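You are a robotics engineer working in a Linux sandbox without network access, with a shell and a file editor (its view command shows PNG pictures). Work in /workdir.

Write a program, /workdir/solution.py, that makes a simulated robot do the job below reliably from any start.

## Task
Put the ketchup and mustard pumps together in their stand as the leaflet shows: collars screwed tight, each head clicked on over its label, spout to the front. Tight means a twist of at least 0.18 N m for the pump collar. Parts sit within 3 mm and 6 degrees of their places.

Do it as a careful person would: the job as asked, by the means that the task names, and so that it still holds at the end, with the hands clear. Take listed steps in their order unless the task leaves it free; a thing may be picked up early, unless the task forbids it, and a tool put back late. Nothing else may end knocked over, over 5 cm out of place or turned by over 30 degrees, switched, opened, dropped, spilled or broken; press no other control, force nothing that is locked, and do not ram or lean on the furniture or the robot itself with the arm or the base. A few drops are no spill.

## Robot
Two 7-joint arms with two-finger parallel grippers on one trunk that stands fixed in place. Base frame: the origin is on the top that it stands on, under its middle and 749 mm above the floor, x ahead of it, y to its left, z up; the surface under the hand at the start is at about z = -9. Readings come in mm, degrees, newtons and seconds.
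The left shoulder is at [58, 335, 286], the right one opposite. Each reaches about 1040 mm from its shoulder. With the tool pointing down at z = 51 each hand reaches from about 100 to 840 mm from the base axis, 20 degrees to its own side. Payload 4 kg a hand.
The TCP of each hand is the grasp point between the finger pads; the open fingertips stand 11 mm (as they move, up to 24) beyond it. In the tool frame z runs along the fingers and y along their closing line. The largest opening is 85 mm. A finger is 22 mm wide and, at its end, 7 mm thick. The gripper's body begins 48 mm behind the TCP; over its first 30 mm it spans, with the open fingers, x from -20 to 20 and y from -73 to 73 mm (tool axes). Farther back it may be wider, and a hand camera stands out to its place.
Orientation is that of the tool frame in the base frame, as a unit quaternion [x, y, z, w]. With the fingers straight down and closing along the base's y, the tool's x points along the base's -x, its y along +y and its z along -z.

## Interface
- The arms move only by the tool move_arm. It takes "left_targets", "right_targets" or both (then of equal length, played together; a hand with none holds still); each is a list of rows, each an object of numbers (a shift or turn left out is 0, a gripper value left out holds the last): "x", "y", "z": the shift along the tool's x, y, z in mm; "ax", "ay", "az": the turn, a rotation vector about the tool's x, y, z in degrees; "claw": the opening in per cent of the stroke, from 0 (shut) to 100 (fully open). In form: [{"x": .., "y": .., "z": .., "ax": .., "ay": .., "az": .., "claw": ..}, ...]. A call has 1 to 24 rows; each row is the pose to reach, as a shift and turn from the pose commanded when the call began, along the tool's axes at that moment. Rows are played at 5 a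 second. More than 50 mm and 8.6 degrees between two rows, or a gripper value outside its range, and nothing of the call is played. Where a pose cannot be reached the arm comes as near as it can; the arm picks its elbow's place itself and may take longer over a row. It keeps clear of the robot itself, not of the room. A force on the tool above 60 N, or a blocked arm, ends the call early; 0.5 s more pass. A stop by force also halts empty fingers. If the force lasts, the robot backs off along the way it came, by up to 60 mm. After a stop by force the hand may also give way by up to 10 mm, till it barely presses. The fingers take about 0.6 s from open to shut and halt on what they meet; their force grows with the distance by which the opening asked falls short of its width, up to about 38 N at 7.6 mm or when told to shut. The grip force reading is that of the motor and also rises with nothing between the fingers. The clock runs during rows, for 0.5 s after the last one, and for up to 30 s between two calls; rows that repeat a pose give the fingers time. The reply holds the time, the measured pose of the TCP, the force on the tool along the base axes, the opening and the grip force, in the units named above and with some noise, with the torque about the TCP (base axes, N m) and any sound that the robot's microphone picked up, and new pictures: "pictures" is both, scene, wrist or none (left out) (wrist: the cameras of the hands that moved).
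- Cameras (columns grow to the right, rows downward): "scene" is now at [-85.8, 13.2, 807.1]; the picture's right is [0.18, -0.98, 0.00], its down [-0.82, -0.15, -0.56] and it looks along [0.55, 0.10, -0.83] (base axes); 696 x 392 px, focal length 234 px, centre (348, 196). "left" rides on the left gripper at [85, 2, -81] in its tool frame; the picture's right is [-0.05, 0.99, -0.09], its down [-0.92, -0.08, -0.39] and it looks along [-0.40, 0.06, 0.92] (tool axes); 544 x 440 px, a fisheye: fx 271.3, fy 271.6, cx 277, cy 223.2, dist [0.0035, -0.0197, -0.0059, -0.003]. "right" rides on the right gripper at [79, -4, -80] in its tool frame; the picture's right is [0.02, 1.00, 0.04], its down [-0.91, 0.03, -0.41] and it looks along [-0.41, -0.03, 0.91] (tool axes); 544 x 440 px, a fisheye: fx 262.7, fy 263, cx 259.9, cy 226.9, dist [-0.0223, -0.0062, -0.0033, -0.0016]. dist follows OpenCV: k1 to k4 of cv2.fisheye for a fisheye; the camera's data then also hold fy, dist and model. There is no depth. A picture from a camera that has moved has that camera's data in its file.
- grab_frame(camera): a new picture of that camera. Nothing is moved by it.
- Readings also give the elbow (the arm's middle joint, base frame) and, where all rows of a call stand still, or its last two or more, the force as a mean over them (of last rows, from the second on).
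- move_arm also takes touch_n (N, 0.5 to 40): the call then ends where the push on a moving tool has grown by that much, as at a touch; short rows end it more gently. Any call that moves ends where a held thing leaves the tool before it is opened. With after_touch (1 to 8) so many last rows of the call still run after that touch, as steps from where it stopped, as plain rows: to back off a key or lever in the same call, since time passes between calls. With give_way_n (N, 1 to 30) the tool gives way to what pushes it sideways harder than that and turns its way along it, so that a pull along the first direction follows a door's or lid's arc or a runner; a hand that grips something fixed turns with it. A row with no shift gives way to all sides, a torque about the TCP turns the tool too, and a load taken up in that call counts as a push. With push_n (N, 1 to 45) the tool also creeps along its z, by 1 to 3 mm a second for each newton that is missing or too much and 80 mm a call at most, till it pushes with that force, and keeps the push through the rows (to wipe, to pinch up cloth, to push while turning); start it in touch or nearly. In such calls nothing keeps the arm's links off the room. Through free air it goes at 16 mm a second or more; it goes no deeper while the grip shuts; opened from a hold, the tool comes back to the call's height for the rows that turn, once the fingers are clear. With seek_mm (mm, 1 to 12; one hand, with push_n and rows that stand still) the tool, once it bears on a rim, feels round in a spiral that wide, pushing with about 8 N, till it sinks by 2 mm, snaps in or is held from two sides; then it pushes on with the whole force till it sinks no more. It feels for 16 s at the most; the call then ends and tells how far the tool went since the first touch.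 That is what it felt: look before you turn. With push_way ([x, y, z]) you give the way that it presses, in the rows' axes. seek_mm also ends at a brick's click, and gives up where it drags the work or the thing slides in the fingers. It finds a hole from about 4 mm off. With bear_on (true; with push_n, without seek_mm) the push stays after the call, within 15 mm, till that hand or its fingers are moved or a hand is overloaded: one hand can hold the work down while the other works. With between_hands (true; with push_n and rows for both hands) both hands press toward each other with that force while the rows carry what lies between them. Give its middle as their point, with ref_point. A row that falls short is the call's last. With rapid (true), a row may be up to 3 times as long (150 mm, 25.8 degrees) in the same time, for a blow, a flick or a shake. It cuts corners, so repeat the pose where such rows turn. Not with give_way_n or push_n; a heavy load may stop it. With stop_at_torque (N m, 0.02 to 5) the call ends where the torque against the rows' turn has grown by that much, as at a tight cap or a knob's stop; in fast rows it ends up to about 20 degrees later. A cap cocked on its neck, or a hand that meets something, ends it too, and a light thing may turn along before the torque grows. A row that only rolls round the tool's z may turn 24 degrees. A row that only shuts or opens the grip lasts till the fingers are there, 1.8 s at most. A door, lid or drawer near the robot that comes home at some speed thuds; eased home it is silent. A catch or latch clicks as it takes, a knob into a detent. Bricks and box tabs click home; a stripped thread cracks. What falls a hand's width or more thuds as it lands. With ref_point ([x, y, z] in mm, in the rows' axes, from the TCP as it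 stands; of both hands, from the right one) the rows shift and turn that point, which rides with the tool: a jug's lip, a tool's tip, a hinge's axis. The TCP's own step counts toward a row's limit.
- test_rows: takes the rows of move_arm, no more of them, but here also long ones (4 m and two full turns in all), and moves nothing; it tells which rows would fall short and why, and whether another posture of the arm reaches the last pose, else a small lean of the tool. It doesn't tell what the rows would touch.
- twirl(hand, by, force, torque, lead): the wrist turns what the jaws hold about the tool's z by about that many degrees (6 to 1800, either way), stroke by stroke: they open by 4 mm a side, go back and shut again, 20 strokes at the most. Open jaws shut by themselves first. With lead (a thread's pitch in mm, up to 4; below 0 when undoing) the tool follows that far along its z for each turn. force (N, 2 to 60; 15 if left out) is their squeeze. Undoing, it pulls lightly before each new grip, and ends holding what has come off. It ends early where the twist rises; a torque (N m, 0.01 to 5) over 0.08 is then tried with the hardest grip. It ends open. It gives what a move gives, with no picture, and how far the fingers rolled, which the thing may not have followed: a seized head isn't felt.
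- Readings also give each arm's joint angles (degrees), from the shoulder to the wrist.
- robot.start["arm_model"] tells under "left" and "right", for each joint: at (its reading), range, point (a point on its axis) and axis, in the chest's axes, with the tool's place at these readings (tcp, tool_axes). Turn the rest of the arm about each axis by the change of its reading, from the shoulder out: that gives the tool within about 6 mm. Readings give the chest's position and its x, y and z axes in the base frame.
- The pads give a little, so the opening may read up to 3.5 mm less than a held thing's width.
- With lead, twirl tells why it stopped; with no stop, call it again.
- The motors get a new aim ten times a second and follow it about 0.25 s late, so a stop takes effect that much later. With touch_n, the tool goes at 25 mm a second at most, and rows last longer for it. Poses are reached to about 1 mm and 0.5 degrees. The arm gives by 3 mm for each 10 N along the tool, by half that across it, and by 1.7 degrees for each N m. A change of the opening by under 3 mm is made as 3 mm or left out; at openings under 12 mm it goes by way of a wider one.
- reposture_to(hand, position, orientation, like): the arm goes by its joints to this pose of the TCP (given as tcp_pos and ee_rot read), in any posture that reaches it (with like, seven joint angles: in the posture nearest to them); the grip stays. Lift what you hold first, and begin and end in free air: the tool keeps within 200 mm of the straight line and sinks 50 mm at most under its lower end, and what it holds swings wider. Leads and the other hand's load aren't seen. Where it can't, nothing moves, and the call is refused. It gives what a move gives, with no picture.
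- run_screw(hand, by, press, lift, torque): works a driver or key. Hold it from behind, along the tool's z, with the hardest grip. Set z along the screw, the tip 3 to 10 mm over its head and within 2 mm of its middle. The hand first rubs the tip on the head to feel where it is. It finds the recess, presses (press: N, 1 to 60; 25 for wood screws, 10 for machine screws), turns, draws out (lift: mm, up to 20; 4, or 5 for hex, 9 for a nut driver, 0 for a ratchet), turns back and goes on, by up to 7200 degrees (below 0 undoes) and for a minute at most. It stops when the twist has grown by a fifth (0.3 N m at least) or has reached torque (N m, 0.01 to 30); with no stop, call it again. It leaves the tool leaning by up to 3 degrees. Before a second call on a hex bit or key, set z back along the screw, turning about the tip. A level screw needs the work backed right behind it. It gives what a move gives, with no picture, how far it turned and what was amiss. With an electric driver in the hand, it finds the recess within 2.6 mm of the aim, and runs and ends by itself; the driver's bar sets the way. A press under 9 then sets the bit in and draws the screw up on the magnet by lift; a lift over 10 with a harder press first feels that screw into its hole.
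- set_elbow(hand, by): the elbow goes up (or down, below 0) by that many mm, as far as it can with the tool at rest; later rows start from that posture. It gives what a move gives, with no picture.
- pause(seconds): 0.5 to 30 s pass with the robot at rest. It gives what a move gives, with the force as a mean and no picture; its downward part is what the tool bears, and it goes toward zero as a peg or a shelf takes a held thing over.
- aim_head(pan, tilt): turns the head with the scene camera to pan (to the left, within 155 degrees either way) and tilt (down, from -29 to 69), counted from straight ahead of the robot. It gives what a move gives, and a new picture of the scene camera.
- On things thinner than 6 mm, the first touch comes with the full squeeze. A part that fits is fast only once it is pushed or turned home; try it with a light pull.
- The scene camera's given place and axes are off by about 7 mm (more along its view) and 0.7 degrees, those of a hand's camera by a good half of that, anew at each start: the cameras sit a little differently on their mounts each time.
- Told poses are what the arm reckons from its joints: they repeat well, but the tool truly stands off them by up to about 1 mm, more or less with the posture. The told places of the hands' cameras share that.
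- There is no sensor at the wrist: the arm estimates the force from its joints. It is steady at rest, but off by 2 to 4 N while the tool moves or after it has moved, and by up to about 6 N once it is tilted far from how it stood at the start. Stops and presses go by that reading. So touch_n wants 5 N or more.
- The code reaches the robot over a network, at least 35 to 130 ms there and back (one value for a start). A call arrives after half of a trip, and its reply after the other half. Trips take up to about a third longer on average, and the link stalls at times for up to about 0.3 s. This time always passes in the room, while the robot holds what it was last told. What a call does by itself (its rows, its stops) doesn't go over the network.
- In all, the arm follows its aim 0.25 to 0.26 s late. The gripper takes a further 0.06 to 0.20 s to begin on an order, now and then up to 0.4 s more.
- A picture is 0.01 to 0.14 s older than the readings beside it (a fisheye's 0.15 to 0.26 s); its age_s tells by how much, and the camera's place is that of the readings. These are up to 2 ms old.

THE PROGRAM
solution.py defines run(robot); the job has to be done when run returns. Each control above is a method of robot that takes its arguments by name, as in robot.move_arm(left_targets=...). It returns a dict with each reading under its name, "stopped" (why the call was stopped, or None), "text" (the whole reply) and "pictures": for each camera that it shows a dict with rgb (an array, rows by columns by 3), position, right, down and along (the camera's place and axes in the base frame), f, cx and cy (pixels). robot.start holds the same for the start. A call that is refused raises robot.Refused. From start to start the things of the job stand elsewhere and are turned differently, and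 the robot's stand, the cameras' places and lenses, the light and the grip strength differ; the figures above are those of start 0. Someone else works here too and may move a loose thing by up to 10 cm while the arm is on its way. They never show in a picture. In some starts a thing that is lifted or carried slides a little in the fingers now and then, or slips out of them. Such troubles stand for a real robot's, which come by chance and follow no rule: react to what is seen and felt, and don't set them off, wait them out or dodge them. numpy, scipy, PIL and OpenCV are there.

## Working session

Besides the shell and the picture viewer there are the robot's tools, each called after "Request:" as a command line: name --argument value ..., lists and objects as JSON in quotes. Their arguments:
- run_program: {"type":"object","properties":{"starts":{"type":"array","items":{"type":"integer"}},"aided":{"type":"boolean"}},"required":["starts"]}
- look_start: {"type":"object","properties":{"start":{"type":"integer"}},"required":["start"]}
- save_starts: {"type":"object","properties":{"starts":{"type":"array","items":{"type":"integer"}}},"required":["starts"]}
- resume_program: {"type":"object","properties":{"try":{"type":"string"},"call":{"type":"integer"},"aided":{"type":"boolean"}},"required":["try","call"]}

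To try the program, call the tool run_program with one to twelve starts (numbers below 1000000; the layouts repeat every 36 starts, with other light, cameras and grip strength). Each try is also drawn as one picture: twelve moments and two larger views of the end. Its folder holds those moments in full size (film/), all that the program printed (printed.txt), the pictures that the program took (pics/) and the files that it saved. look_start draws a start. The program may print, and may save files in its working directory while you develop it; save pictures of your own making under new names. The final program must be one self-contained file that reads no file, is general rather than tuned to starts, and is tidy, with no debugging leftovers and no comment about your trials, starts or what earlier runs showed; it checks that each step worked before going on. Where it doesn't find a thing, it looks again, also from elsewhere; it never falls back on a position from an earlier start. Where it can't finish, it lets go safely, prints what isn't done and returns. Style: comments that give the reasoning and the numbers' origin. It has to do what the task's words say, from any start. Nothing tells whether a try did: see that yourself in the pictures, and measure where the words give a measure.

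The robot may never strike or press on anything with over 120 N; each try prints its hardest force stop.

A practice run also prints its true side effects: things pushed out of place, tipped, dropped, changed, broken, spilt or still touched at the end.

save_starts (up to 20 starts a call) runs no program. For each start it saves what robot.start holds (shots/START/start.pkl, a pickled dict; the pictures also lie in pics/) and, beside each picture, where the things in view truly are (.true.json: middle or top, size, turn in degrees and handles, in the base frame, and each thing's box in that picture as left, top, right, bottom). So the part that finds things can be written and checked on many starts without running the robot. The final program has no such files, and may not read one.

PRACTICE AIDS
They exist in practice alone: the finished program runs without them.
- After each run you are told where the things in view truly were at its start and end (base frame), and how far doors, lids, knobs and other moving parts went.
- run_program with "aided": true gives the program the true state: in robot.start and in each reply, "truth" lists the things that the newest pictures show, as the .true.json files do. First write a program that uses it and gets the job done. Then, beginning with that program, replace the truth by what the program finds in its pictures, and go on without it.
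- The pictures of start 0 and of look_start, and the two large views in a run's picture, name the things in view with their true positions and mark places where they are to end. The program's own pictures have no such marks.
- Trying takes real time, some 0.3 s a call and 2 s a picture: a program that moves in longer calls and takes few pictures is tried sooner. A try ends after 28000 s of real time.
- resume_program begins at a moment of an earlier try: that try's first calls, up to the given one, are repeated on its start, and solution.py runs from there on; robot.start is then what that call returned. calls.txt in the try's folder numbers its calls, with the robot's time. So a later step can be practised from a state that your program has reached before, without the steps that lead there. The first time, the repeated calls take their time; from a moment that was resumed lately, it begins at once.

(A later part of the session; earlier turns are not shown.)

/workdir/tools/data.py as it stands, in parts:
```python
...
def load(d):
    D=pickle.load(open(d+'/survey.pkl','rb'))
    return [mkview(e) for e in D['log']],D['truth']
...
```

Request:
run_program --starts '[72,74,75,77,79,80,82,83,87,88,89,90]' --aided true

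```text
start 72: the program ran to its end; ended at 99 s after 65 calls; force stops 0; side effects: none; picture: runs/011_start72/film.png
truly, at the start (base frame, mm): sauce jar middle [663.0, -295.0, 44.0], turned -62.0 degrees; pump lid middle [625.0, -213.0, 8.0], turned 126.0 degrees; pump barrel middle [576.0, -136.0, 51.0], turned 50.0 degrees; pump spring middle [668.0, -69.0, 20.0], turned 55.0 degrees; pump plunger middle [711.0, -176.0, 43.0], turned 6.0 degrees; sauce jar middle [197.0, 253.0, 44.0], turned -59.0 degrees; pump lid middle [254.0, 167.0, 8.0], turned -146.0 degrees; pump barrel middle [352.0, 208.0, 55.0], turned 151.0 degrees; pump spring middle [370.0, 97.0, 20.0], turned -87.0 degrees; pump plunger middle [317.0, 261.0, 43.0], turned 44.0 degrees; pump collar middle [782.0, -188.0, 8.0], turned 124.0 degrees; ketchup pump head middle [782.0, -240.0, 13.0], turned 118.0 degrees; pump collar middle [349.0, 294.0, 8.0], turned -40.0 degrees; mustard pump head middle [302.0, 331.0, 13.0], turned 124.0 degrees; sauce pump leaflet middle [435.0, -430.0, 123.0], turned 116.0 degrees; mustard pump tray middle [284.0, 239.0, 5.0], turned 124.0 degrees
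truly, at the end (base frame, mm): sauce jar middle [663.0, -295.0, 44.0], turned -62.0 degrees; pump lid middle [625.0, -213.0, 8.0], turned 126.0 degrees; pump barrel middle [576.0, -136.0, 51.0], turned 50.0 degrees; pump spring middle [668.0, -69.0, 20.0], turned 55.0 degrees; pump plunger middle [711.0, -176.0, 43.0], turned 6.0 degrees; sauce jar middle [197.0, 253.0, 44.0], turned -59.0 degrees; pump lid middle [254.0, 167.0, 8.0], turned -146.0 degrees; pump barrel middle [352.0, 208.0, 55.0], turned 151.0 degrees; pump spring middle [370.0, 97.0, 20.0], turned -87.0 degrees; pump plunger middle [317.0, 261.0, 43.0], turned 44.0 degrees; pump collar middle [782.0, -188.0, 8.0], turned 124.0 degrees; ketchup pump head middle [782.0, -240.0, 13.0], turned 118.0 degrees; pump collar middle [349.0, 294.0, 8.0], turned -40.0 degrees; mustard pump head middle [302.0, 331.0, 13.0], turned 124.0 degrees; sauce pump leaflet middle [435.0, -430.0, 123.0], turned 116.0 degrees

start 74: the program crashed; ended at 45 s after 33 calls; force stops 0; side effects: none; picture: runs/011_start74/film.png
truly, at the start (base frame, mm): sauce jar middle [461.0, -156.0, 46.0], turned 63.0 degrees; pump lid middle [489.0, -56.0, 9.0], turned 64.0 degrees; pump barrel middle [647.0, 14.0, 53.0], turned 64.0 degrees; pump spring middle [592.0, -94.0, 26.0], turned 174.0 degrees; pump plunger middle [617.0, -210.0, 45.0], turned -116.0 degrees; sauce jar middle [468.0, 509.0, 46.0], turned -79.0 degrees; pump lid middle [481.0, 424.0, 9.0], turned -86.0 degrees; pump barrel middle [670.0, 322.0, 53.0], turned -91.0 degrees; pump spring middle [509.0, 326.0, 22.0], turned 165.0 degrees; pump plunger middle [572.0, 464.0, 45.0], turned -15.0 degrees; pump collar middle [645.0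, -107.0, 9.0], turned -91.0 degrees; ketchup pump head middle [591.0, -183.0, 14.0], turned 82.0 degrees; pump collar middle [620.0, 463.0, 9.0], turned -74.0 degrees; mustard pump head middle [517.0, 607.0, 6.0], turned -114.0 degrees; sauce pump leaflet middle [231.0, -59.0, 123.0], turned 86.0 degrees; mustard pump tray middle [532.0, 463.0, 6.0], turned 91.0 degrees
truly, at the end (base frame, mm): sauce jar middle [461.0, -156.0, 46.0], turned 63.0 degrees; pump lid middle [489.0, -56.0, 9.0], turned 64.0 degrees; pump barrel middle [647.0, 14.0, 53.0], turned 64.0 degrees; pump spring middle [592.0, -94.0, 26.0], turned 174.0 degrees; pump plunger middle [617.0, -210.0, 45.0], turned -116.0 degrees; sauce jar middle [468.0, 509.0, 46.0], turned -79.0 degrees; pump lid middle [481.0, 424.0, 9.0], turned -86.0 degrees; pump barrel middle [670.0, 322.0, 53.0], turned -91.0 degrees; pump spring middle [509.0, 326.0, 22.0], turned 165.0 degrees; pump plunger middle [572.0, 464.0, 45.0], turned -15.0 degrees; pump collar middle [645.0, -107.0, 9.0], turned -91.0 degrees; ketchup pump head middle [591.0, -183.0, 14.0], turned 82.0 degrees; pump collar middle [620.0, 463.0, 9.0], turned -74.0 degrees; mustard pump head middle [517.0, 607.0, 6.0], turned -114.0 degrees; sauce pump stand middle [490.0, 185.0, 22.0], turned 90.0 degrees; ketchup pump tray middle [535.0, -106.0, 6.0], turned 82.0 degrees
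the left arm did not get through: it fell short
the left arm did not get through: it fell short
the left arm did not get through: it fell short
the left arm did not get through: it fell short
the left arm did not get through: it fell short
the left arm did not get through: stopped in row 5 (right hand): the arm was blocked (hand on the other arm); the commanded pose is now the measured one
the left arm did not get through: stopped in row 12 (right hand): the arm was blocked (hand on the other arm); the commanded pose is now the measured one
Traceback (most recent call last):
  File "solution.py", line 719, in run
    s=a.sign; a.follow([a.tool.at_height(315)])
              ~~~~~~~~^^^^^^^^^^^^^^^^^^^^^^^^^
  File "solution.py", line 690, in follow
    raise Trouble(f"the {self.side} arm did not get through: {reply['stopped'] or 'it fell short'}")
<run_path>.Trouble: the right arm did not get through: it fell short

start 75: the program ran to its end; ended at 111 s after 66 calls; force stops 0; side effects: none; picture: runs/011_start75/film.png
truly, at the start (base frame, mm): sauce jar middle [696.0, -297.0, 45.0], turned -46.0 degrees; pump lid middle [631.0, -230.0, 10.0], turned 119.0 degrees; pump barrel middle [507.0, -211.0, 51.0], turned -124.0 degrees; pump spring middle [521.0, -270.0, 22.0], turned -40.0 degrees; pump plunger middle [719.0, -185.0, 44.0], turned 91.0 degrees; sauce jar middle [177.0, 270.0, 41.0], turned -35.0 degrees; pump lid middle [247.0, 17.0, 10.0], turned 137.0 degrees; pump barrel middle [134.0, 79.0, 55.0], turned -95.0 degrees; pump spring middle [106.0, 189.0, 22.0], turned 161.0 degrees; pump plunger middle [278.0, 121.0, 44.0], turned 108.0 degrees; pump collar middle [764.0, -146.0, 10.0], turned 30.0 degrees; ketchup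 pump head middle [784.0, -208.0, 15.0], turned 139.0 degrees; pump collar middle [332.0, 152.0, 10.0], turned 2.0 degrees; mustard pump head middle [245.0, 181.0, 15.0], turned 140.0 degrees; sauce pump stand middle [428.0, -89.0, 22.0], turned 133.0 degrees; sauce pump leaflet middle [463.0, -540.0, 120.0], turned 123.0 degrees
truly, at the end (base frame, mm): sauce jar middle [696.0, -297.0, 45.0], turned -46.0 degrees; pump lid middle [631.0, -230.0, 10.0], turned 119.0 degrees; pump barrel middle [507.0, -211.0, 51.0], turned -124.0 degrees; pump spring middle [521.0, -270.0, 22.0], turned -40.0 degrees; pump plunger middle [719.0, -185.0, 44.0], turned 91.0 degrees; sauce jar middle [177.0, 270.0, 41.0], turned -35.0 degrees; pump lid middle [247.0, 17.0, 10.0], turned 137.0 degrees; pump barrel middle [134.0, 79.0, 55.0], turned -95.0 degrees; pump spring middle [106.0, 189.0, 22.0], turned 161.0 degrees; pump plunger middle [278.0, 121.0, 44.0], turned 108.0 degrees; pump collar middle [764.0, -146.0, 10.0], turned 30.0 degrees; ketchup pump head middle [784.0, -208.0, 15.0], turned 139.0 degrees; pump collar middle [332.0, 152.0, 10.0], turned 2.0 degrees; mustard pump head middle [245.0, 181.0, 15.0], turned 140.0 degrees; sauce pump leaflet middle [463.0, -540.0, 120.0], turned 123.0 degrees

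start 77: the program ran to its end; ended at 103 s after 66 calls; force stops 0; side effects: none; picture: runs/011_start77/film.png
truly, at the start (base frame, mm): sauce jar middle [682.0, -306.0, 50.0], turned 118.0 degrees; pump lid middle [593.0, -238.0, 13.0], turned -52.0 degrees; pump barrel middle [482.0, -236.0, 57.0], turned 37.0 degrees; pump spring middle [314.0, 172.0, 30.0], turned -64.0 degrees; pump plunger middle [692.0, -225.0, 49.0], turned -96.0 degrees; sauce jar middle [204.0, 138.0, 50.0], turned -24.0 degrees; pump lid middle [275.0, 69.0, 13.0], turned -46.0 degrees; pump barrel middle [179.0, 314.0, 57.0], turned -152.0 degrees; pump spring middle [75.0, 145.0, 26.0], turned 18.0 degrees; pump plunger middle [785.0, -187.0, 49.0], turned 92.0 degrees; pump collar middle [751.0, -158.0, 13.0], turned 112.0 degrees; ketchup pump head middle [849.0, -280.0, 10.0], turned -4.0 degrees; pump collar middle [363.0, 194.0, 13.0], turned -61.0 degrees; mustard pump head middle [289.0, 240.0, 18.0], turned 132.0 degrees; sauce pump stand middle [416.0, -77.0, 26.0], turned 139.0 degrees; mustard pump tray middle [285.0, 146.0, 11.0], turned 132.0 degrees
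truly, at the end (base frame, mm): sauce jar middle [682.0, -306.0, 50.0], turned 118.0 degrees; pump lid middle [593.0, -238.0, 13.0], turned -52.0 degrees; pump barrel middle [482.0, -236.0, 57.0], turned 37.0 degrees; pump spring middle [314.0, 172.0, 30.0], turned -64.0 degrees; pump plunger middle [692.0, -225.0, 49.0], turned -96.0 degrees; sauce jar middle [204.0, 138.0, 50.0], turned -24.0 degrees; pump lid middle [275.0, 69.0, 13.0], turned -46.0 degrees; pump barrel middle [179.0, 314.0, 57.0], turned -152.0 degrees; pump spring middle [75.0, 145.0, 26.0], turned 18.0 degrees; pump plunger middle [785.0, -187.0, 49.0], turned 92.0 degrees; pump collar middle [751.0, -158.0, 13.0], turned 112.0 degrees; ketchup pump head middle [849.0, -280.0, 10.0], turned -4.0 degrees; pump collar middle [363.0, 194.0, 13.0], turned -61.0 degrees; mustard pump head middle [289.0, 240.0, 18.0], turned 132.0 degrees; sauce pump leaflet middle [380.0, -459.0, 125.0], turned 150.0 degrees

start 79: the program ran to its end; ended at 103 s after 65 calls; force stops 0; side effects: none; picture: runs/011_start79/film.png
truly, at the start (base frame, mm): sauce jar middle [650.0, -267.0, 44.0], turned -54.0 degrees; pump lid middle [605.0, -199.0, 10.0], turned -42.0 degrees; pump barrel middle [656.0, -124.0, 54.0], turned -24.0 degrees; pump spring middle [697.0, -192.0, 26.0], turned 91.0 degrees; pump plunger middle [670.0, -87.0, 43.0], turned 28.0 degrees; sauce jar middle [197.0, 148.0, 44.0], turned -46.0 degrees; pump lid middle [363.0, 54.0, 6.0], turned -38.0 degrees; pump barrel middle [242.0, 56.0, 54.0], turned 17.0 degrees; pump spring middle [213.0, 324.0, 22.0], turned -35.0 degrees; pump plunger middle [313.0, 186.0, 43.0], turned -78.0 degrees; ketchup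 pump head middle [841.0, -281.0, 7.0], turned -9.0 degrees; pump collar middle [306.0, 235.0, 10.0], turned -22.0 degrees; mustard pump head middle [263.0, 254.0, 15.0], turned 136.0 degrees; sauce pump leaflet middle [430.0, -484.0, 118.0], turned 130.0 degrees; mustard pump tray middle [265.0, 166.0, 7.0], turned 136.0 degrees; sauce pump stand middle [444.0, -65.0, 22.0], turned 139.0 degrees
truly, at the end (base frame, mm): sauce jar middle [650.0, -267.0, 44.0], turned -54.0 degrees; pump lid middle [605.0, -199.0, 10.0], turned -42.0 degrees; pump barrel middle [656.0, -124.0, 54.0], turned -24.0 degrees; pump plunger middle [670.0, -87.0, 43.0], turned 28.0 degrees; sauce jar middle [197.0, 148.0, 44.0], turned -46.0 degrees; pump lid middle [363.0, 54.0, 6.0], turned -38.0 degrees; pump barrel middle [242.0, 56.0, 54.0], turned 17.0 degrees; pump spring middle [213.0, 324.0, 22.0], turned -35.0 degrees; pump plunger middle [313.0, 186.0, 43.0], turned -78.0 degrees; pump collar middle [749.0, -134.0, 10.0], turned -109.0 degrees; ketchup pump head middle [841.0, -281.0, 7.0], turned -9.0 degrees; pump collar middle [306.0, 235.0, 10.0], turned -22.0 degrees; mustard pump head middle [263.0, 254.0, 15.0], turned 136.0 degrees; sauce pump leaflet middle [430.0, -484.0, 118.0], turned 130.0 degrees

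start 80: the program ran to its end; ended at 101 s after 65 calls; force stops 0; side effects: none; picture: runs/011_start80/film.png
truly, at the start (base frame, mm): sauce jar middle [712.0, -311.0, 45.0], turned 134.0 degrees; pump lid middle [632.0, -94.0, 6.0], turned 133.0 degrees; pump barrel middle [610.0, -229.0, 55.0], turned -141.0 degrees; pump spring middle [328.0, 198.0, 26.0], turned 175.0 degrees; pump plunger middle [764.0, -217.0, 44.0], turned 155.0 degrees; sauce jar middle [146.0, 258.0, 41.0], turned -61.0 degrees; pump lid middle [278.0, 107.0, 10.0], turned -109.0 degrees; pump barrel middle [305.0, 336.0, 51.0], turned -133.0 degrees; pump spring middle [380.0, 335.0, 22.0], turned -9.0 degrees; pump plunger middle [707.0, -239.0, 44.0], turned 153.0 degrees; pump collar middle [782.0, -170.0, 9.0], turned 95.0 degrees; ketchup pump head middle [824.0, -252.0, 14.0], turned 129.0 degrees; pump collar middle [371.0, 229.0, 9.0], turned 44.0 degrees; mustard pump head middle [306.0, 264.0, 14.0], turned 130.0 degrees; sauce pump leaflet middle [423.0, -477.0, 123.0], turned 130.0 degrees; mustard pump tray middle [298.0, 174.0, 7.0], turned 130.0 degrees
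truly, at the end (base frame, mm): sauce jar middle [712.0, -311.0, 45.0], turned 134.0 degrees; pump lid middle [632.0, -94.0, 6.0], turned 133.0 degrees; pump barrel middle [610.0, -229.0, 55.0], turned -141.0 degrees; pump spring middle [328.0, 198.0, 26.0], turned 175.0 degrees; pump plunger middle [764.0, -217.0, 44.0], turned 155.0 degrees; sauce jar middle [146.0, 258.0, 41.0], turned -61.0 degrees; pump lid middle [278.0, 107.0, 10.0], turned -109.0 degrees; pump barrel middle [305.0, 336.0, 51.0], turned -133.0 degrees; pump spring middle [380.0, 335.0, 22.0], turned -9.0 degrees; pump plunger middle [707.0, -239.0, 44.0], turned 153.0 degrees; pump collar middle [782.0, -170.0, 9.0], turned 95.0 degrees; ketchup pump head middle [824.0, -252.0, 14.0], turned 129.0 degrees; pump collar middle [371.0, 229.0, 9.0], turned 44.0 degrees; mustard pump head middle [306.0, 264.0, 14.0], turned 130.0 degrees; sauce pump leaflet middle [423.0, -477.0, 123.0], turned 130.0 degrees

start 82: the program ran to its end; ended at 105 s after 66 calls; force stops 0; side effects: none; picture: runs/011_start82/film.png
truly, at the start (base frame, mm): sauce jar middle [629.0, -352.0, 46.0], turned -37.0 degrees; pump lid middle [551.0, -269.0, 9.0], turned -73.0 degrees; pump barrel middle [510.0, -191.0, 52.0], turned 151.0 degrees; pump spring middle [635.0, -114.0, 22.0], turned 61.0 degrees; pump plunger middle [659.0, -248.0, 45.0], turned -56.0 degrees; sauce jar middle [178.0, 193.0, 46.0], turned -52.0 degrees; pump lid middle [240.0, 1.0, 5.0], turned -59.0 degrees; pump barrel middle [241.0, 141.0, 56.0], turned -154.0 degrees; pump spring middle [449.0, 125.0, 22.0], turned -126.0 degrees; pump plunger middle [287.0, 217.0, 45.0], turned 141.0 degrees; pump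 collar middle [703.0, -221.0, 9.0], turned 127.0 degrees; ketchup pump head middle [727.0, -392.0, 6.0], turned -31.0 degrees; pump collar middle [332.0, 227.0, 9.0], turned 129.0 degrees; mustard pump head middle [270.0, 287.0, 14.0], turned 126.0 degrees; sauce pump stand middle [411.0, -81.0, 22.0], turned 129.0 degrees; sauce pump leaflet middle [413.0, -480.0, 120.0], turned 141.0 degrees
truly, at the end (base frame, mm): sauce jar middle [629.0, -352.0, 46.0], turned -37.0 degrees; pump lid middle [551.0, -269.0, 9.0], turned -73.0 degrees; pump barrel middle [510.0, -191.0, 52.0], turned 151.0 degrees; pump spring middle [635.0, -114.0, 22.0], turned 61.0 degrees; pump plunger middle [659.0, -248.0, 45.0], turned -56.0 degrees; sauce jar middle [178.0, 193.0, 46.0], turned -52.0 degrees; pump lid middle [240.0, 1.0, 5.0], turned -59.0 degrees; pump barrel middle [241.0, 141.0, 56.0], turned -154.0 degrees; pump spring middle [449.0, 125.0, 22.0], turned -126.0 degrees; pump plunger middle [287.0, 217.0, 45.0], turned 141.0 degrees; pump collar middle [703.0, -221.0, 9.0], turned 127.0 degrees; ketchup pump head middle [727.0, -392.0, 6.0], turned -31.0 degrees; pump collar middle [332.0, 227.0, 9.0], turned 129.0 degrees; mustard pump head middle [270.0, 287.0, 14.0], turned 126.0 degrees; sauce pump leaflet middle [413.0, -480.0, 120.0], turned 141.0 degrees

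start 83: the program ran to its end; ended at 106 s after 66 calls; force stops 0; side effects: none; picture: runs/011_start83/film.png
truly, at the start (base frame, mm): sauce jar middle [606.0, -338.0, 49.0], turned -50.0 degrees; pump lid middle [542.0, -263.0, 15.0], turned -10.0 degrees; pump barrel middle [598.0, -466.0, 56.0], turned 45.0 degrees; pump spring middle [611.0, -84.0, 27.0], turned -129.0 degrees; pump plunger middle [645.0, -231.0, 49.0], turned 114.0 degrees; sauce jar middle [192.0, 176.0, 49.0], turned -43.0 degrees; pump lid middle [330.0, 67.0, 11.0], turned -52.0 degrees; pump barrel middle [221.0, 102.0, 60.0], turned -161.0 degrees; pump spring middle [287.0, 185.0, 31.0], turned -142.0 degrees; pump plunger middle [266.0, 277.0, 49.0], turned -148.0 degrees; pump collar middle [673.0, -183.0, 15.0], turned 127.0 degrees; ketchup pump head middle [706.0, -263.0, 20.0], turned 130.0 degrees; pump collar middle [322.0, 269.0, 15.0], turned -154.0 degrees; mustard pump head middle [189.0, 322.0, 12.0], turned -67.0 degrees; sauce pump stand middle [406.0, -69.0, 27.0], turned 123.0 degrees; mustard pump tray middle [256.0, 184.0, 12.0], turned 127.0 degrees
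truly, at the end (base frame, mm): sauce jar middle [606.0, -338.0, 49.0], turned -50.0 degrees; pump lid middle [542.0, -263.0, 15.0], turned -10.0 degrees; pump barrel middle [598.0, -466.0, 56.0], turned 45.0 degrees; pump spring middle [611.0, -84.0, 27.0], turned -129.0 degrees; pump plunger middle [645.0, -231.0, 49.0], turned 114.0 degrees; sauce jar middle [192.0, 176.0, 49.0], turned -43.0 degrees; pump lid middle [330.0, 67.0, 11.0], turned -52.0 degrees; pump barrel middle [221.0, 102.0, 60.0], turned -161.0 degrees; pump spring middle [287.0, 185.0, 31.0], turned -142.0 degrees; pump plunger middle [266.0, 277.0, 49.0], turned -148.0 degrees; pump collar middle [673.0, -183.0, 15.0], turned 127.0 degrees; ketchup pump head middle [706.0, -263.0, 20.0], turned 130.0 degrees; pump collar middle [322.0, 269.0, 15.0], turned -154.0 degrees; mustard pump head middle [189.0, 322.0, 12.0], turned -67.0 degrees; sauce pump leaflet middle [414.0, -491.0, 131.0], turned 130.0 degrees

start 87: the program ran to its end; ended at 105 s after 66 calls; force stops 0; side effects: none; picture: runs/011_start87/film.png
truly, at the start (base frame, mm): sauce jar middle [655.0, -334.0, 50.0], turned -38.0 degrees; pump lid middle [596.0, -249.0, 14.0], turned -32.0 degrees; pump barrel middle [819.0, -319.0, 57.0], turned -54.0 degrees; pump plunger middle [670.0, -234.0, 49.0], turned 159.0 degrees; sauce jar middle [213.0, 191.0, 50.0], turned -61.0 degrees; pump lid middle [291.0, 137.0, 14.0], turned 119.0 degrees; pump barrel middle [433.0, 182.0, 57.0], turned -153.0 degrees; pump spring middle [474.0, 140.0, 27.0], turned 79.0 degrees; pump plunger middle [308.0, 219.0, 49.0], turned -133.0 degrees; pump collar middle [725.0, -203.0, 14.0], turned -157.0 degrees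; ketchup pump head middle [758.0, -256.0, 19.0], turned 135.0 degrees; pump collar middle [376.0, 260.0, 14.0], turned -41.0 degrees; mustard pump head middle [245.0, 307.0, 13.0], turned 56.0 degrees; sauce pump leaflet middle [418.0, -431.0, 123.0], turned 120.0 degrees; sauce pump stand middle [434.0, -73.0, 27.0], turned 135.0 degrees; mustard pump tray middle [293.0, 211.0, 12.0], turned 138.0 degrees
truly, at the end (base frame, mm): sauce jar middle [655.0, -334.0, 50.0], turned -38.0 degrees; pump lid middle [596.0, -249.0, 14.0], turned -32.0 degrees; pump barrel middle [819.0, -319.0, 57.0], turned -54.0 degrees; pump spring middle [677.0, -378.0, 30.0], turned 166.0 degrees; pump plunger middle [670.0, -234.0, 49.0], turned 159.0 degrees; sauce jar middle [213.0, 191.0, 50.0], turned -61.0 degrees; pump lid middle [291.0, 137.0, 14.0], turned 119.0 degrees; pump barrel middle [433.0, 182.0, 57.0], turned -153.0 degrees; pump spring middle [474.0, 140.0, 27.0], turned 79.0 degrees; pump plunger middle [308.0, 219.0, 49.0], turned -133.0 degrees; pump collar middle [725.0, -203.0, 14.0], turned -157.0 degrees; ketchup pump head middle [758.0, -256.0, 19.0], turned 135.0 degrees; pump collar middle [376.0, 260.0, 14.0], turned -41.0 degrees; mustard pump head middle [245.0, 307.0, 13.0], turned 56.0 degrees; sauce pump leaflet middle [418.0, -431.0, 123.0], turned 120.0 degrees

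start 88: the program ran to its end; ended at 103 s after 65 calls; force stops 0; side effects: none; picture: runs/011_start88/film.png
truly, at the start (base frame, mm): sauce jar middle [809.0, -232.0, 42.0], turned 146.0 degrees; pump lid middle [603.0, -208.0, 11.0], turned -126.0 degrees; pump barrel middle [571.0, -116.0, 52.0], turned -119.0 degrees; pump spring middle [706.0, -168.0, 26.0], turned -29.0 degrees; pump plunger middle [744.0, -235.0, 45.0], turned 160.0 degrees; sauce jar middle [147.0, 174.0, 46.0], turned 142.0 degrees; pump lid middle [216.0, 124.0, 10.0], turned 134.0 degrees; pump barrel middle [131.0, 256.0, 52.0], turned -21.0 degrees; pump spring middle [245.0, -32.0, 23.0], turned 50.0 degrees; pump plunger middle [233.0, 235.0, 45.0], turned -74.0 degrees; pump collar middle [730.0, -90.0, 10.0], turned -18.0 degrees; ketchup pump head middle [773.0, -161.0, 15.0], turned 145.0 degrees; pump collar middle [400.0, 155.0, 6.0], turned 44.0 degrees; mustard pump head middle [219.0, 277.0, 15.0], turned 139.0 degrees; sauce pump leaflet middle [492.0, -503.0, 118.0], turned 149.0 degrees; mustard pump tray middle [226.0, 186.0, 8.0], turned 139.0 degrees
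truly, at the end (base frame, mm): sauce jar middle [809.0, -232.0, 42.0], turned 146.0 degrees; pump lid middle [603.0, -208.0, 11.0], turned -126.0 degrees; pump barrel middle [571.0, -116.0, 52.0], turned -119.0 degrees; pump spring middle [706.0, -168.0, 26.0], turned -29.0 degrees; pump plunger middle [744.0, -235.0, 45.0], turned 160.0 degrees; sauce jar middle [147.0, 174.0, 46.0], turned 142.0 degrees; pump lid middle [216.0, 124.0, 10.0], turned 134.0 degrees; pump barrel middle [131.0, 256.0, 52.0], turned -21.0 degrees; pump spring middle [245.0, -32.0, 23.0], turned 50.0 degrees; pump plunger middle [233.0, 235.0, 45.0], turned -74.0 degrees; pump collar middle [730.0, -90.0, 10.0], turned -18.0 degrees; ketchup pump head middle [773.0, -161.0, 15.0], turned 145.0 degrees; pump collar middle [400.0, 155.0, 6.0], turned 44.0 degrees; mustard pump head middle [219.0, 277.0, 15.0], turned 139.0 degrees; sauce pump leaflet middle [492.0, -503.0, 118.0], turned 149.0 degrees

start 89: the program crashed; ended at 37 s after 32 calls; force stops 0; side effects: none; picture: runs/011_start89/film.png
truly, at the start (base frame, mm): sauce jar middle [450.0, 49.0, 43.0], turned -84.0 degrees; pump lid middle [432.0, -96.0, 12.0], turned 179.0 degrees; pump barrel middle [448.0, -230.0, 54.0], turned -177.0 degrees; pump spring middle [590.0, -247.0, 24.0], turned -10.0 degrees; pump plunger middle [544.0, -111.0, 46.0], turned 27.0 degrees; sauce jar middle [480.0, 551.0, 47.0], turned 92.0 degrees; pump lid middle [501.0, 473.0, 12.0], turned 86.0 degrees; pump barrel middle [489.0, 336.0, 54.0], turned -96.0 degrees; pump spring middle [651.0, 343.0, 24.0], turned -137.0 degrees; pump plunger middle [587.0, 480.0, 46.0], turned -111.0 degrees; pump collar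 middle [625.0, -109.0, 12.0], turned 11.0 degrees; ketchup pump head middle [590.0, -161.0, 16.0], turned 90.0 degrees; pump collar middle [629.0, 516.0, 12.0], turned -25.0 degrees; mustard pump head middle [613.0, 567.0, 17.0], turned 88.0 degrees; sauce pump leaflet middle [247.0, -93.0, 127.0], turned 93.0 degrees; mustard pump tray middle [547.0, 505.0, 9.0], turned 88.0 degrees
truly, at the end (base frame, mm): sauce jar middle [450.0, 49.0, 43.0], turned -84.0 degrees; pump lid middle [432.0, -96.0, 12.0], turned 179.0 degrees; pump barrel middle [448.0, -230.0, 54.0], turned -177.0 degrees; pump spring middle [590.0, -247.0, 24.0], turned -10.0 degrees; pump plunger middle [544.0, -111.0, 46.0], turned 27.0 degrees; sauce jar middle [480.0, 551.0, 47.0], turned 92.0 degrees; pump lid middle [501.0, 473.0, 12.0], turned 86.0 degrees; pump barrel middle [489.0, 336.0, 54.0], turned -96.0 degrees; pump spring middle [651.0, 343.0, 24.0], turned -137.0 degrees; pump plunger middle [587.0, 480.0, 46.0], turned -111.0 degrees; pump collar middle [625.0, -109.0, 12.0], turned 11.0 degrees; ketchup pump head middle [590.0, -161.0, 16.0], turned 90.0 degrees; pump collar middle [629.0, 516.0, 12.0], turned -25.0 degrees; mustard pump head middle [613.0, 567.0, 17.0], turned 88.0 degrees; sauce pump leaflet middle [247.0, -93.0, 127.0], turned 93.0 degrees; sauce pump stand middle [479.0, 190.0, 24.0], turned 90.0 degrees
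the left arm did not get through: it fell short
the left arm did not get through: it fell short
the left arm did not get through: it fell short
the left arm did not get through: it fell short
the left arm did not get through: it fell short
the left arm did not get through: it fell short
the left arm did not get through: it fell short
Traceback (most recent call last):
  File "solution.py", line 737, in run
    a.follow(a.arc(a.tool,a.polar(42*s,420,330,hand_down(0)))); a.unwind()
    ~~~~~~~~^^^^^^^^^^^^^^^^^^^^^^^^^^^^^^^^^^^^^^^^^^^^^^^^^^
  File "solution.py", line 690, in follow
    raise Trouble(f"the {self.side} arm did not get through: {reply['stopped'] or 'it fell short'}")
<run_path>.Trouble: the left arm did not get through: stopped in row 6 (right hand): the arm was blocked; the commanded pose is now the measured one

start 90: the program crashed; ended at 44 s after 32 calls; force stops 0; side effects: none; picture: runs/011_start90/film.png
truly, at the start (base frame, mm): sauce jar middle [478.0, -72.0, 44.0], turned 84.0 degrees; pump lid middle [470.0, 3.0, 10.0], turned -89.0 degrees; pump barrel middle [506.0, 106.0, 51.0], turned -50.0 degrees; pump spring middle [385.0, -48.0, 22.0], turned 145.0 degrees; pump plunger middle [557.0, 456.0, 43.0], turned -78.0 degrees; sauce jar middle [409.0, 562.0, 44.0], turned -83.0 degrees; pump lid middle [427.0, 451.0, 10.0], turned 107.0 degrees; pump barrel middle [445.0, 677.0, 51.0], turned -38.0 degrees; pump spring middle [557.0, -10.0, 25.0], turned -151.0 degrees; pump plunger middle [513.0, 494.0, 43.0], turned -136.0 degrees; pump collar middle [634.0, -31.0, 10.0], turned 66.0 degrees; ketchup pump head middle [559.0, -176.0, 6.0], turned -68.0 degrees; pump collar middle [576.0, 514.0, 10.0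], turned -69.0 degrees; mustard pump head middle [532.0, 584.0, 14.0], turned 97.0 degrees; mustard pump tray middle [477.0, 513.0, 7.0], turned 97.0 degrees; sauce pump leaflet middle [197.0, 9.0, 125.0], turned 84.0 degrees
truly, at the end (base frame, mm): sauce jar middle [478.0, -72.0, 44.0], turned 84.0 degrees; pump lid middle [470.0, 3.0, 10.0], turned -89.0 degrees; pump barrel middle [506.0, 106.0, 51.0], turned -50.0 degrees; pump spring middle [385.0, -48.0, 22.0], turned 145.0 degrees; pump plunger middle [557.0, 456.0, 43.0], turned -78.0 degrees; sauce jar middle [409.0, 562.0, 44.0], turned -83.0 degrees; pump lid middle [427.0, 451.0, 10.0], turned 107.0 degrees; pump barrel middle [445.0, 677.0, 51.0], turned -38.0 degrees; pump spring middle [557.0, -10.0, 25.0], turned -151.0 degrees; pump plunger middle [513.0, 494.0, 43.0], turned -136.0 degrees; pump collar middle [634.0, -31.0, 10.0], turned 66.0 degrees; ketchup pump head middle [559.0, -176.0, 6.0], turned -68.0 degrees; pump collar middle [576.0, 514.0, 10.0], turned -69.0 degrees; mustard pump head middle [532.0, 584.0, 14.0], turned 97.0 degrees; sauce pump leaflet middle [197.0, 9.0, 125.0], turned 84.0 degrees; sauce pump stand middle [461.0, 246.0, 22.0], turned 87.0 degrees
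the left arm did not get through: it fell short
the left arm did not get through: it fell short
the left arm did not get through: it fell short
the left arm did not get through: it fell short
the left arm did not get through: it fell short
the left arm did not get through: it fell short
the left arm did not get through: it fell short
Traceback (most recent call last):
  File "solution.py", line 737, in run
    a.follow(a.arc(a.tool,a.polar(42*s,420,330,hand_down(0)))); a.unwind()
    ~~~~~~~~^^^^^^^^^^^^^^^^^^^^^^^^^^^^^^^^^^^^^^^^^^^^^^^^^^
  File "solution.py", line 690, in follow
    raise Trouble(f"the {self.side} arm did not get through: {reply['stopped'] or 'it fell short'}")
<run_path>.Trouble: the left arm did not get through: it fell short
```

```bash
cd /workdir && python3 - <<'E'
import pickle
for s in range(20):
    d=pickle.load(open(f'shots/{s}/start.pkl','rb'))
    print(s,[round(x) for x in d['left_tcp_pos']],[round(x) for x in d['right_tcp_pos']],round(d['left_joint angles'][6]),round(d['right_joint angles'][6]),end=' | ')
E
echo; cut -c1-420 runs/011_start75/log.txt | tr -s ' '; head -c 600 runs/011_start75/calls.txt; wc -l solution.py
```

```text
0 [494, 226, 261] [440, -612, 300] 141 -134 | 1 [533, 270, 265] [442, -129, 290] 143 139 | 2 [411, 355, 357] [376, -17, 301] 141 134 | 3 [435, 147, 348] [471, -271, 271] 144 133 | 4 [426, 460, 279] [376, -4, 359] -146 135 | 5 [439, 136, 313] [402, -223, 281] 146 146 | 6 [450, 306, 323] [441, -131, 332] 133 140 | 7 [436, 144, 327] [420, -185, 318] 142 142 | 8 [441, 129, 344] [481, -254, 337] 143 144 | 9 [498, 481, 309] [376, 10, 262] -141 132 | 10 [516, 170, 254] [479, -257, 260] 139 151 | 11 [413, 203, 359] [431, -160, 282] 146 142 | 12 [489, 236, 287] [364, -93, 338] 151 138 | 13 [402, 224, 316] [439, -136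, 340] 149 141 | 14 [456, 296, 274] [510, -190, 251] 164 142 | 15 [421, 182, 358] [483, -249, 329] 150 151 | 16 [473, 267, 325] [492, -231, 285] 144 141 | 17 [477, 454, 340] [374, 42, 275] -149 131 | 18 [401, 538, 331] [374, 39, 255] -141 130 | 19 [402, 222, 324] [495, -227, 291] 134 141 | 
left 10.6 True [-0.4 -0.2 -0.2] [-0.4 -0. 0. ] [-0.4 -0.1 -0.1] [ 3.6 -0.4 6.2 0.7 -1.9 -0.3 2.9]
left 14.8 True [ 0.3 -0. -0.3] [ 0.1 -0. 0. ] [ 0.2 0. -0.1] [-3.7 0.2 -6.7 0.1 3.6 -0.1 -1.9]
left 18.5 True [-0.3 0.1 0.1] [-0.1 -0.2 0. ] [0.1 0.1 0.2] [-14.5 1.5 -19.8 -0.8 6.8 0.6 -5.7]
left 22.2 True [-0.5 0.4 -0.4] [-0.2 0.7 -0.5] [ 0.1 0.2 -0.3] [-18.7 0.4 -17.3 -0.3 0.1 0.1 1.6]
left 25.4 True [ 0.3 -1. 0.1] [ 0.5 -0.5 0.1] [-0.2 -0.4 0.3] [-33.8 -0.2 -31.2 -0.1 -1. -0.3 2.5]
left 29.5 True [-0.3 -0.4 0.1] [-0.3 -0.2 0. ] [ 0.1 -0.1 -0.3] [-36.4 2. -40. -0.4 4.6 0.1 -4.2]
left 32.4 True [ 0.4 1.4 -1. ] [-0.1 1.2 -0.5] [0.1 0.3 0.1] [-20.5 2.7 -31.1 -0.1 11.9 2.3 -9.9]
left 36.4 True [ 0.7 -0.5 0.1] [ 0.6 -0.5 -0.2] [ 0. -0.1 0. ] [ -4.8 0.2 -13.5 0.7 10.3 -0.2 -3.8]
left 39.8 True [-0.5 0. -0.1] [-0.4 -0.2 0.2] [ 0.1 0.1 -0.2] [-1.7 -0.3 -3.4 0.7 2.4 -0.2 -0.4]
left 42.8 True [-0.6 0.1 -0.5] [-0.8 0.2 -0.5] [-0.2 -0. 0.1] [-3.8 0.1 -9.2 0.5 6.9 -0.4 -2.3]
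left 46.1 True [ 0.1 -0.4 0.5] [ 0.4 -0.6 0.2] [-0.1 -0.3 -0.1] [-1.2 0.3 -1.7 -0.5 1. 0.1 0.1]
left 49.0 True [-1.3 0.1 1.3] [-0.9 -0.1 1. ] [0.1 0.3 0.4] [ 1.6 0.5 4.1 -1.1 -1.9 0.8 1.6]
left 52.2 True [-0.8 0. 0.3] [-0.7 0.2 0. ] [ 0.1 -0.4 -0.5] [ 6. 0. 10.5 0.2 -3.7 0.4 4.8]
[ 75. 145. 80.] True 13 0.17638564109802246 {'stopped': None, 'text': 'every row is in reach', 'every row is in reach': ''}
[ 75. 145. 80.] False 13 0.1987161636352539 {'stopped': None, 'text': 'every row is in reach', 'every row is in reach': ''}
[120. 150. 80.] False 12 0.16729235649108887 {'stopped': None, 'text': 'every row is in reach', 'every row is in reach': ''}
[140. 80. 130.] True 12 0.18878602981567383 {'stopped': None, 'text': 'every row is in reach', 'every row is in reach': ''}
right 66.3 False [-0.2 0.6 -0.5] [-0. 0.7 -0.4] [ 0.2 -0.4 0.3] [-17.9 0.9 -23.4 0.6 6.5 -0.5 -5.8]
right 70.5 True [ 0.6 -0.8 -0.6] [ 0.3 -0.8 -0.1] [ 0.2 0.3 -0.2] [-16.7 3.8 -36.2 0.1 18.2 1.7 -13.7]
right 74.3 True [-0.6 -0.9 0.2] [-0.2 -0.4 0.2] [-0.2 -0.1 -0.1] [-36.8 9.3 -57.7 -0.7 23.4 4. -20.9]
right 78.0 True [-0.7 -0.5 -0.1] [-0.3 -0.3 0. ] [ 0. -0.2 0.3] [-50.4 0.5 -48.8 -0.5 0. -0.2 1.9]
right 81.2 True [-0.7 1.1 0.2] [-0.3 0.7 0.1] [-0.1 0.1 -0.1] [-64.7 -0.5 -60.8 -0.8 -2.1 0.3 4.5]
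right 85.3 True [0.9 0.2 0.1] [0.9 0.2 0.1] [ 0. 0.1 -0.1] [-61.8 13. -78.8 -0.9 17.8 2.8 -20.4]
right 88.0 True [ 0.5 -0.4 -0.3] [-0. -0.4 0.1] [-0.1 -0.1 0.2] [-32.6 8.9 -56.2 -0.2 24.1 7.1 -20.7]
right 92.0 True [0.3 0.4 0.1] [ 0.3 -0. 1. ] [ 0.3 0.2 -0.3] [-11.4 2.6 -36.4 1. 27.9 1.7 -11.1]
right 95.1 True [ 0.6 -0.1 0.1] [ 0.6 -0.1 0. ] [-0.2 0.1 0.4] [ -8.9 1.5 -27.2 0.8 21. 1.5 -7.7]
right 98.0 True [-1.1 -0.4 0.4] [-1.1 -0.2 0.3] [ 0.2 -0.1 -0.4] [-10.7 1.9 -32. 1.2 25.3 0.6 -10.1]
right 101.4 True [ 0.3 -0.4 0.5] [ 0.3 -0.4 0.4] [-0.4 -0. 0. ] [ -9.8 1.9 -27.9 0.2 20.5 0.9 -8.4]
right 104.5 True [-0.1 -0.2 -0.1] [-0.1 -0.2 -0.4] [0.1 0.1 0.3] [-11.1 1.7 -21.1 -0.6 11.7 0.9 -6.8]
right 107.6 True [0.5 0.3 0.5] [0.6 0.2 0.4] [ 0.2 -0. -0. ] [-10.9 0.9 -15.6 -0.3 5.8 -0.3 -4.6]
[ 75. 145. 80.] True 16 0.18306875228881836 {'stopped': None, 'text': 'every row is in reach', 'every row is in reach': ''}
[ 75. 145. 80.] True 16 0.9483013153076172 {'stopped': None, 'text': "right hand would fall short: row 13, 14, 15, 16 (row 13: the arm would meet the robot's body; short by 21.0 mm and 141.0 degrees; another posture of the arm reaches the last pose)", 'right hand would fall short': "row 13, 14, 15, 16 (row 13: the arm would meet the robot's body; short by 21.0 mm and 141.0 degrees; another posture of the arm reaches
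[120. 150. 80.] True 16 0.19153547286987305 {'stopped': None, 'text': 'every row is in reach', 'every row is in reach': ''}
[140. 80. 130.] True 14 0.17851591110229492 {'stopped': None, 'text': 'every row is in reach', 'every row is in reach': ''}
1 1.2 s move_arm
2 5.5 s move_arm
3 9.8 s move_arm
4 10.6 s move_arm
5 13.9 s move_arm
6 14.8 s move_arm
7 17.6 s move_arm
8 18.5 s move_arm
9 21.4 s move_arm
10 22.2 s move_arm
11 24.5 s move_arm
12 25.4 s move_arm
13 28.6 s move_arm
14 29.5 s move_arm
15 31.6 s move_arm
16 32.4 s move_arm
17 35.5 s move_arm
18 36.4 s move_arm
19 38.8 s move_arm
20 39.8 s move_arm
21 41.9 s move_arm
22 42.8 s move_arm
23 45.2 s move_arm
24 46.1 s move_arm
25 48.2 s move_arm
26 49.0 s move_arm
27 51.3 s move_arm
28 52.2 s move_arm
29 52.3 s test_rows
30 52.5 s test_rows
31 52.6 s test_rows
32 52.8 s test_rows
738 solution.py
```

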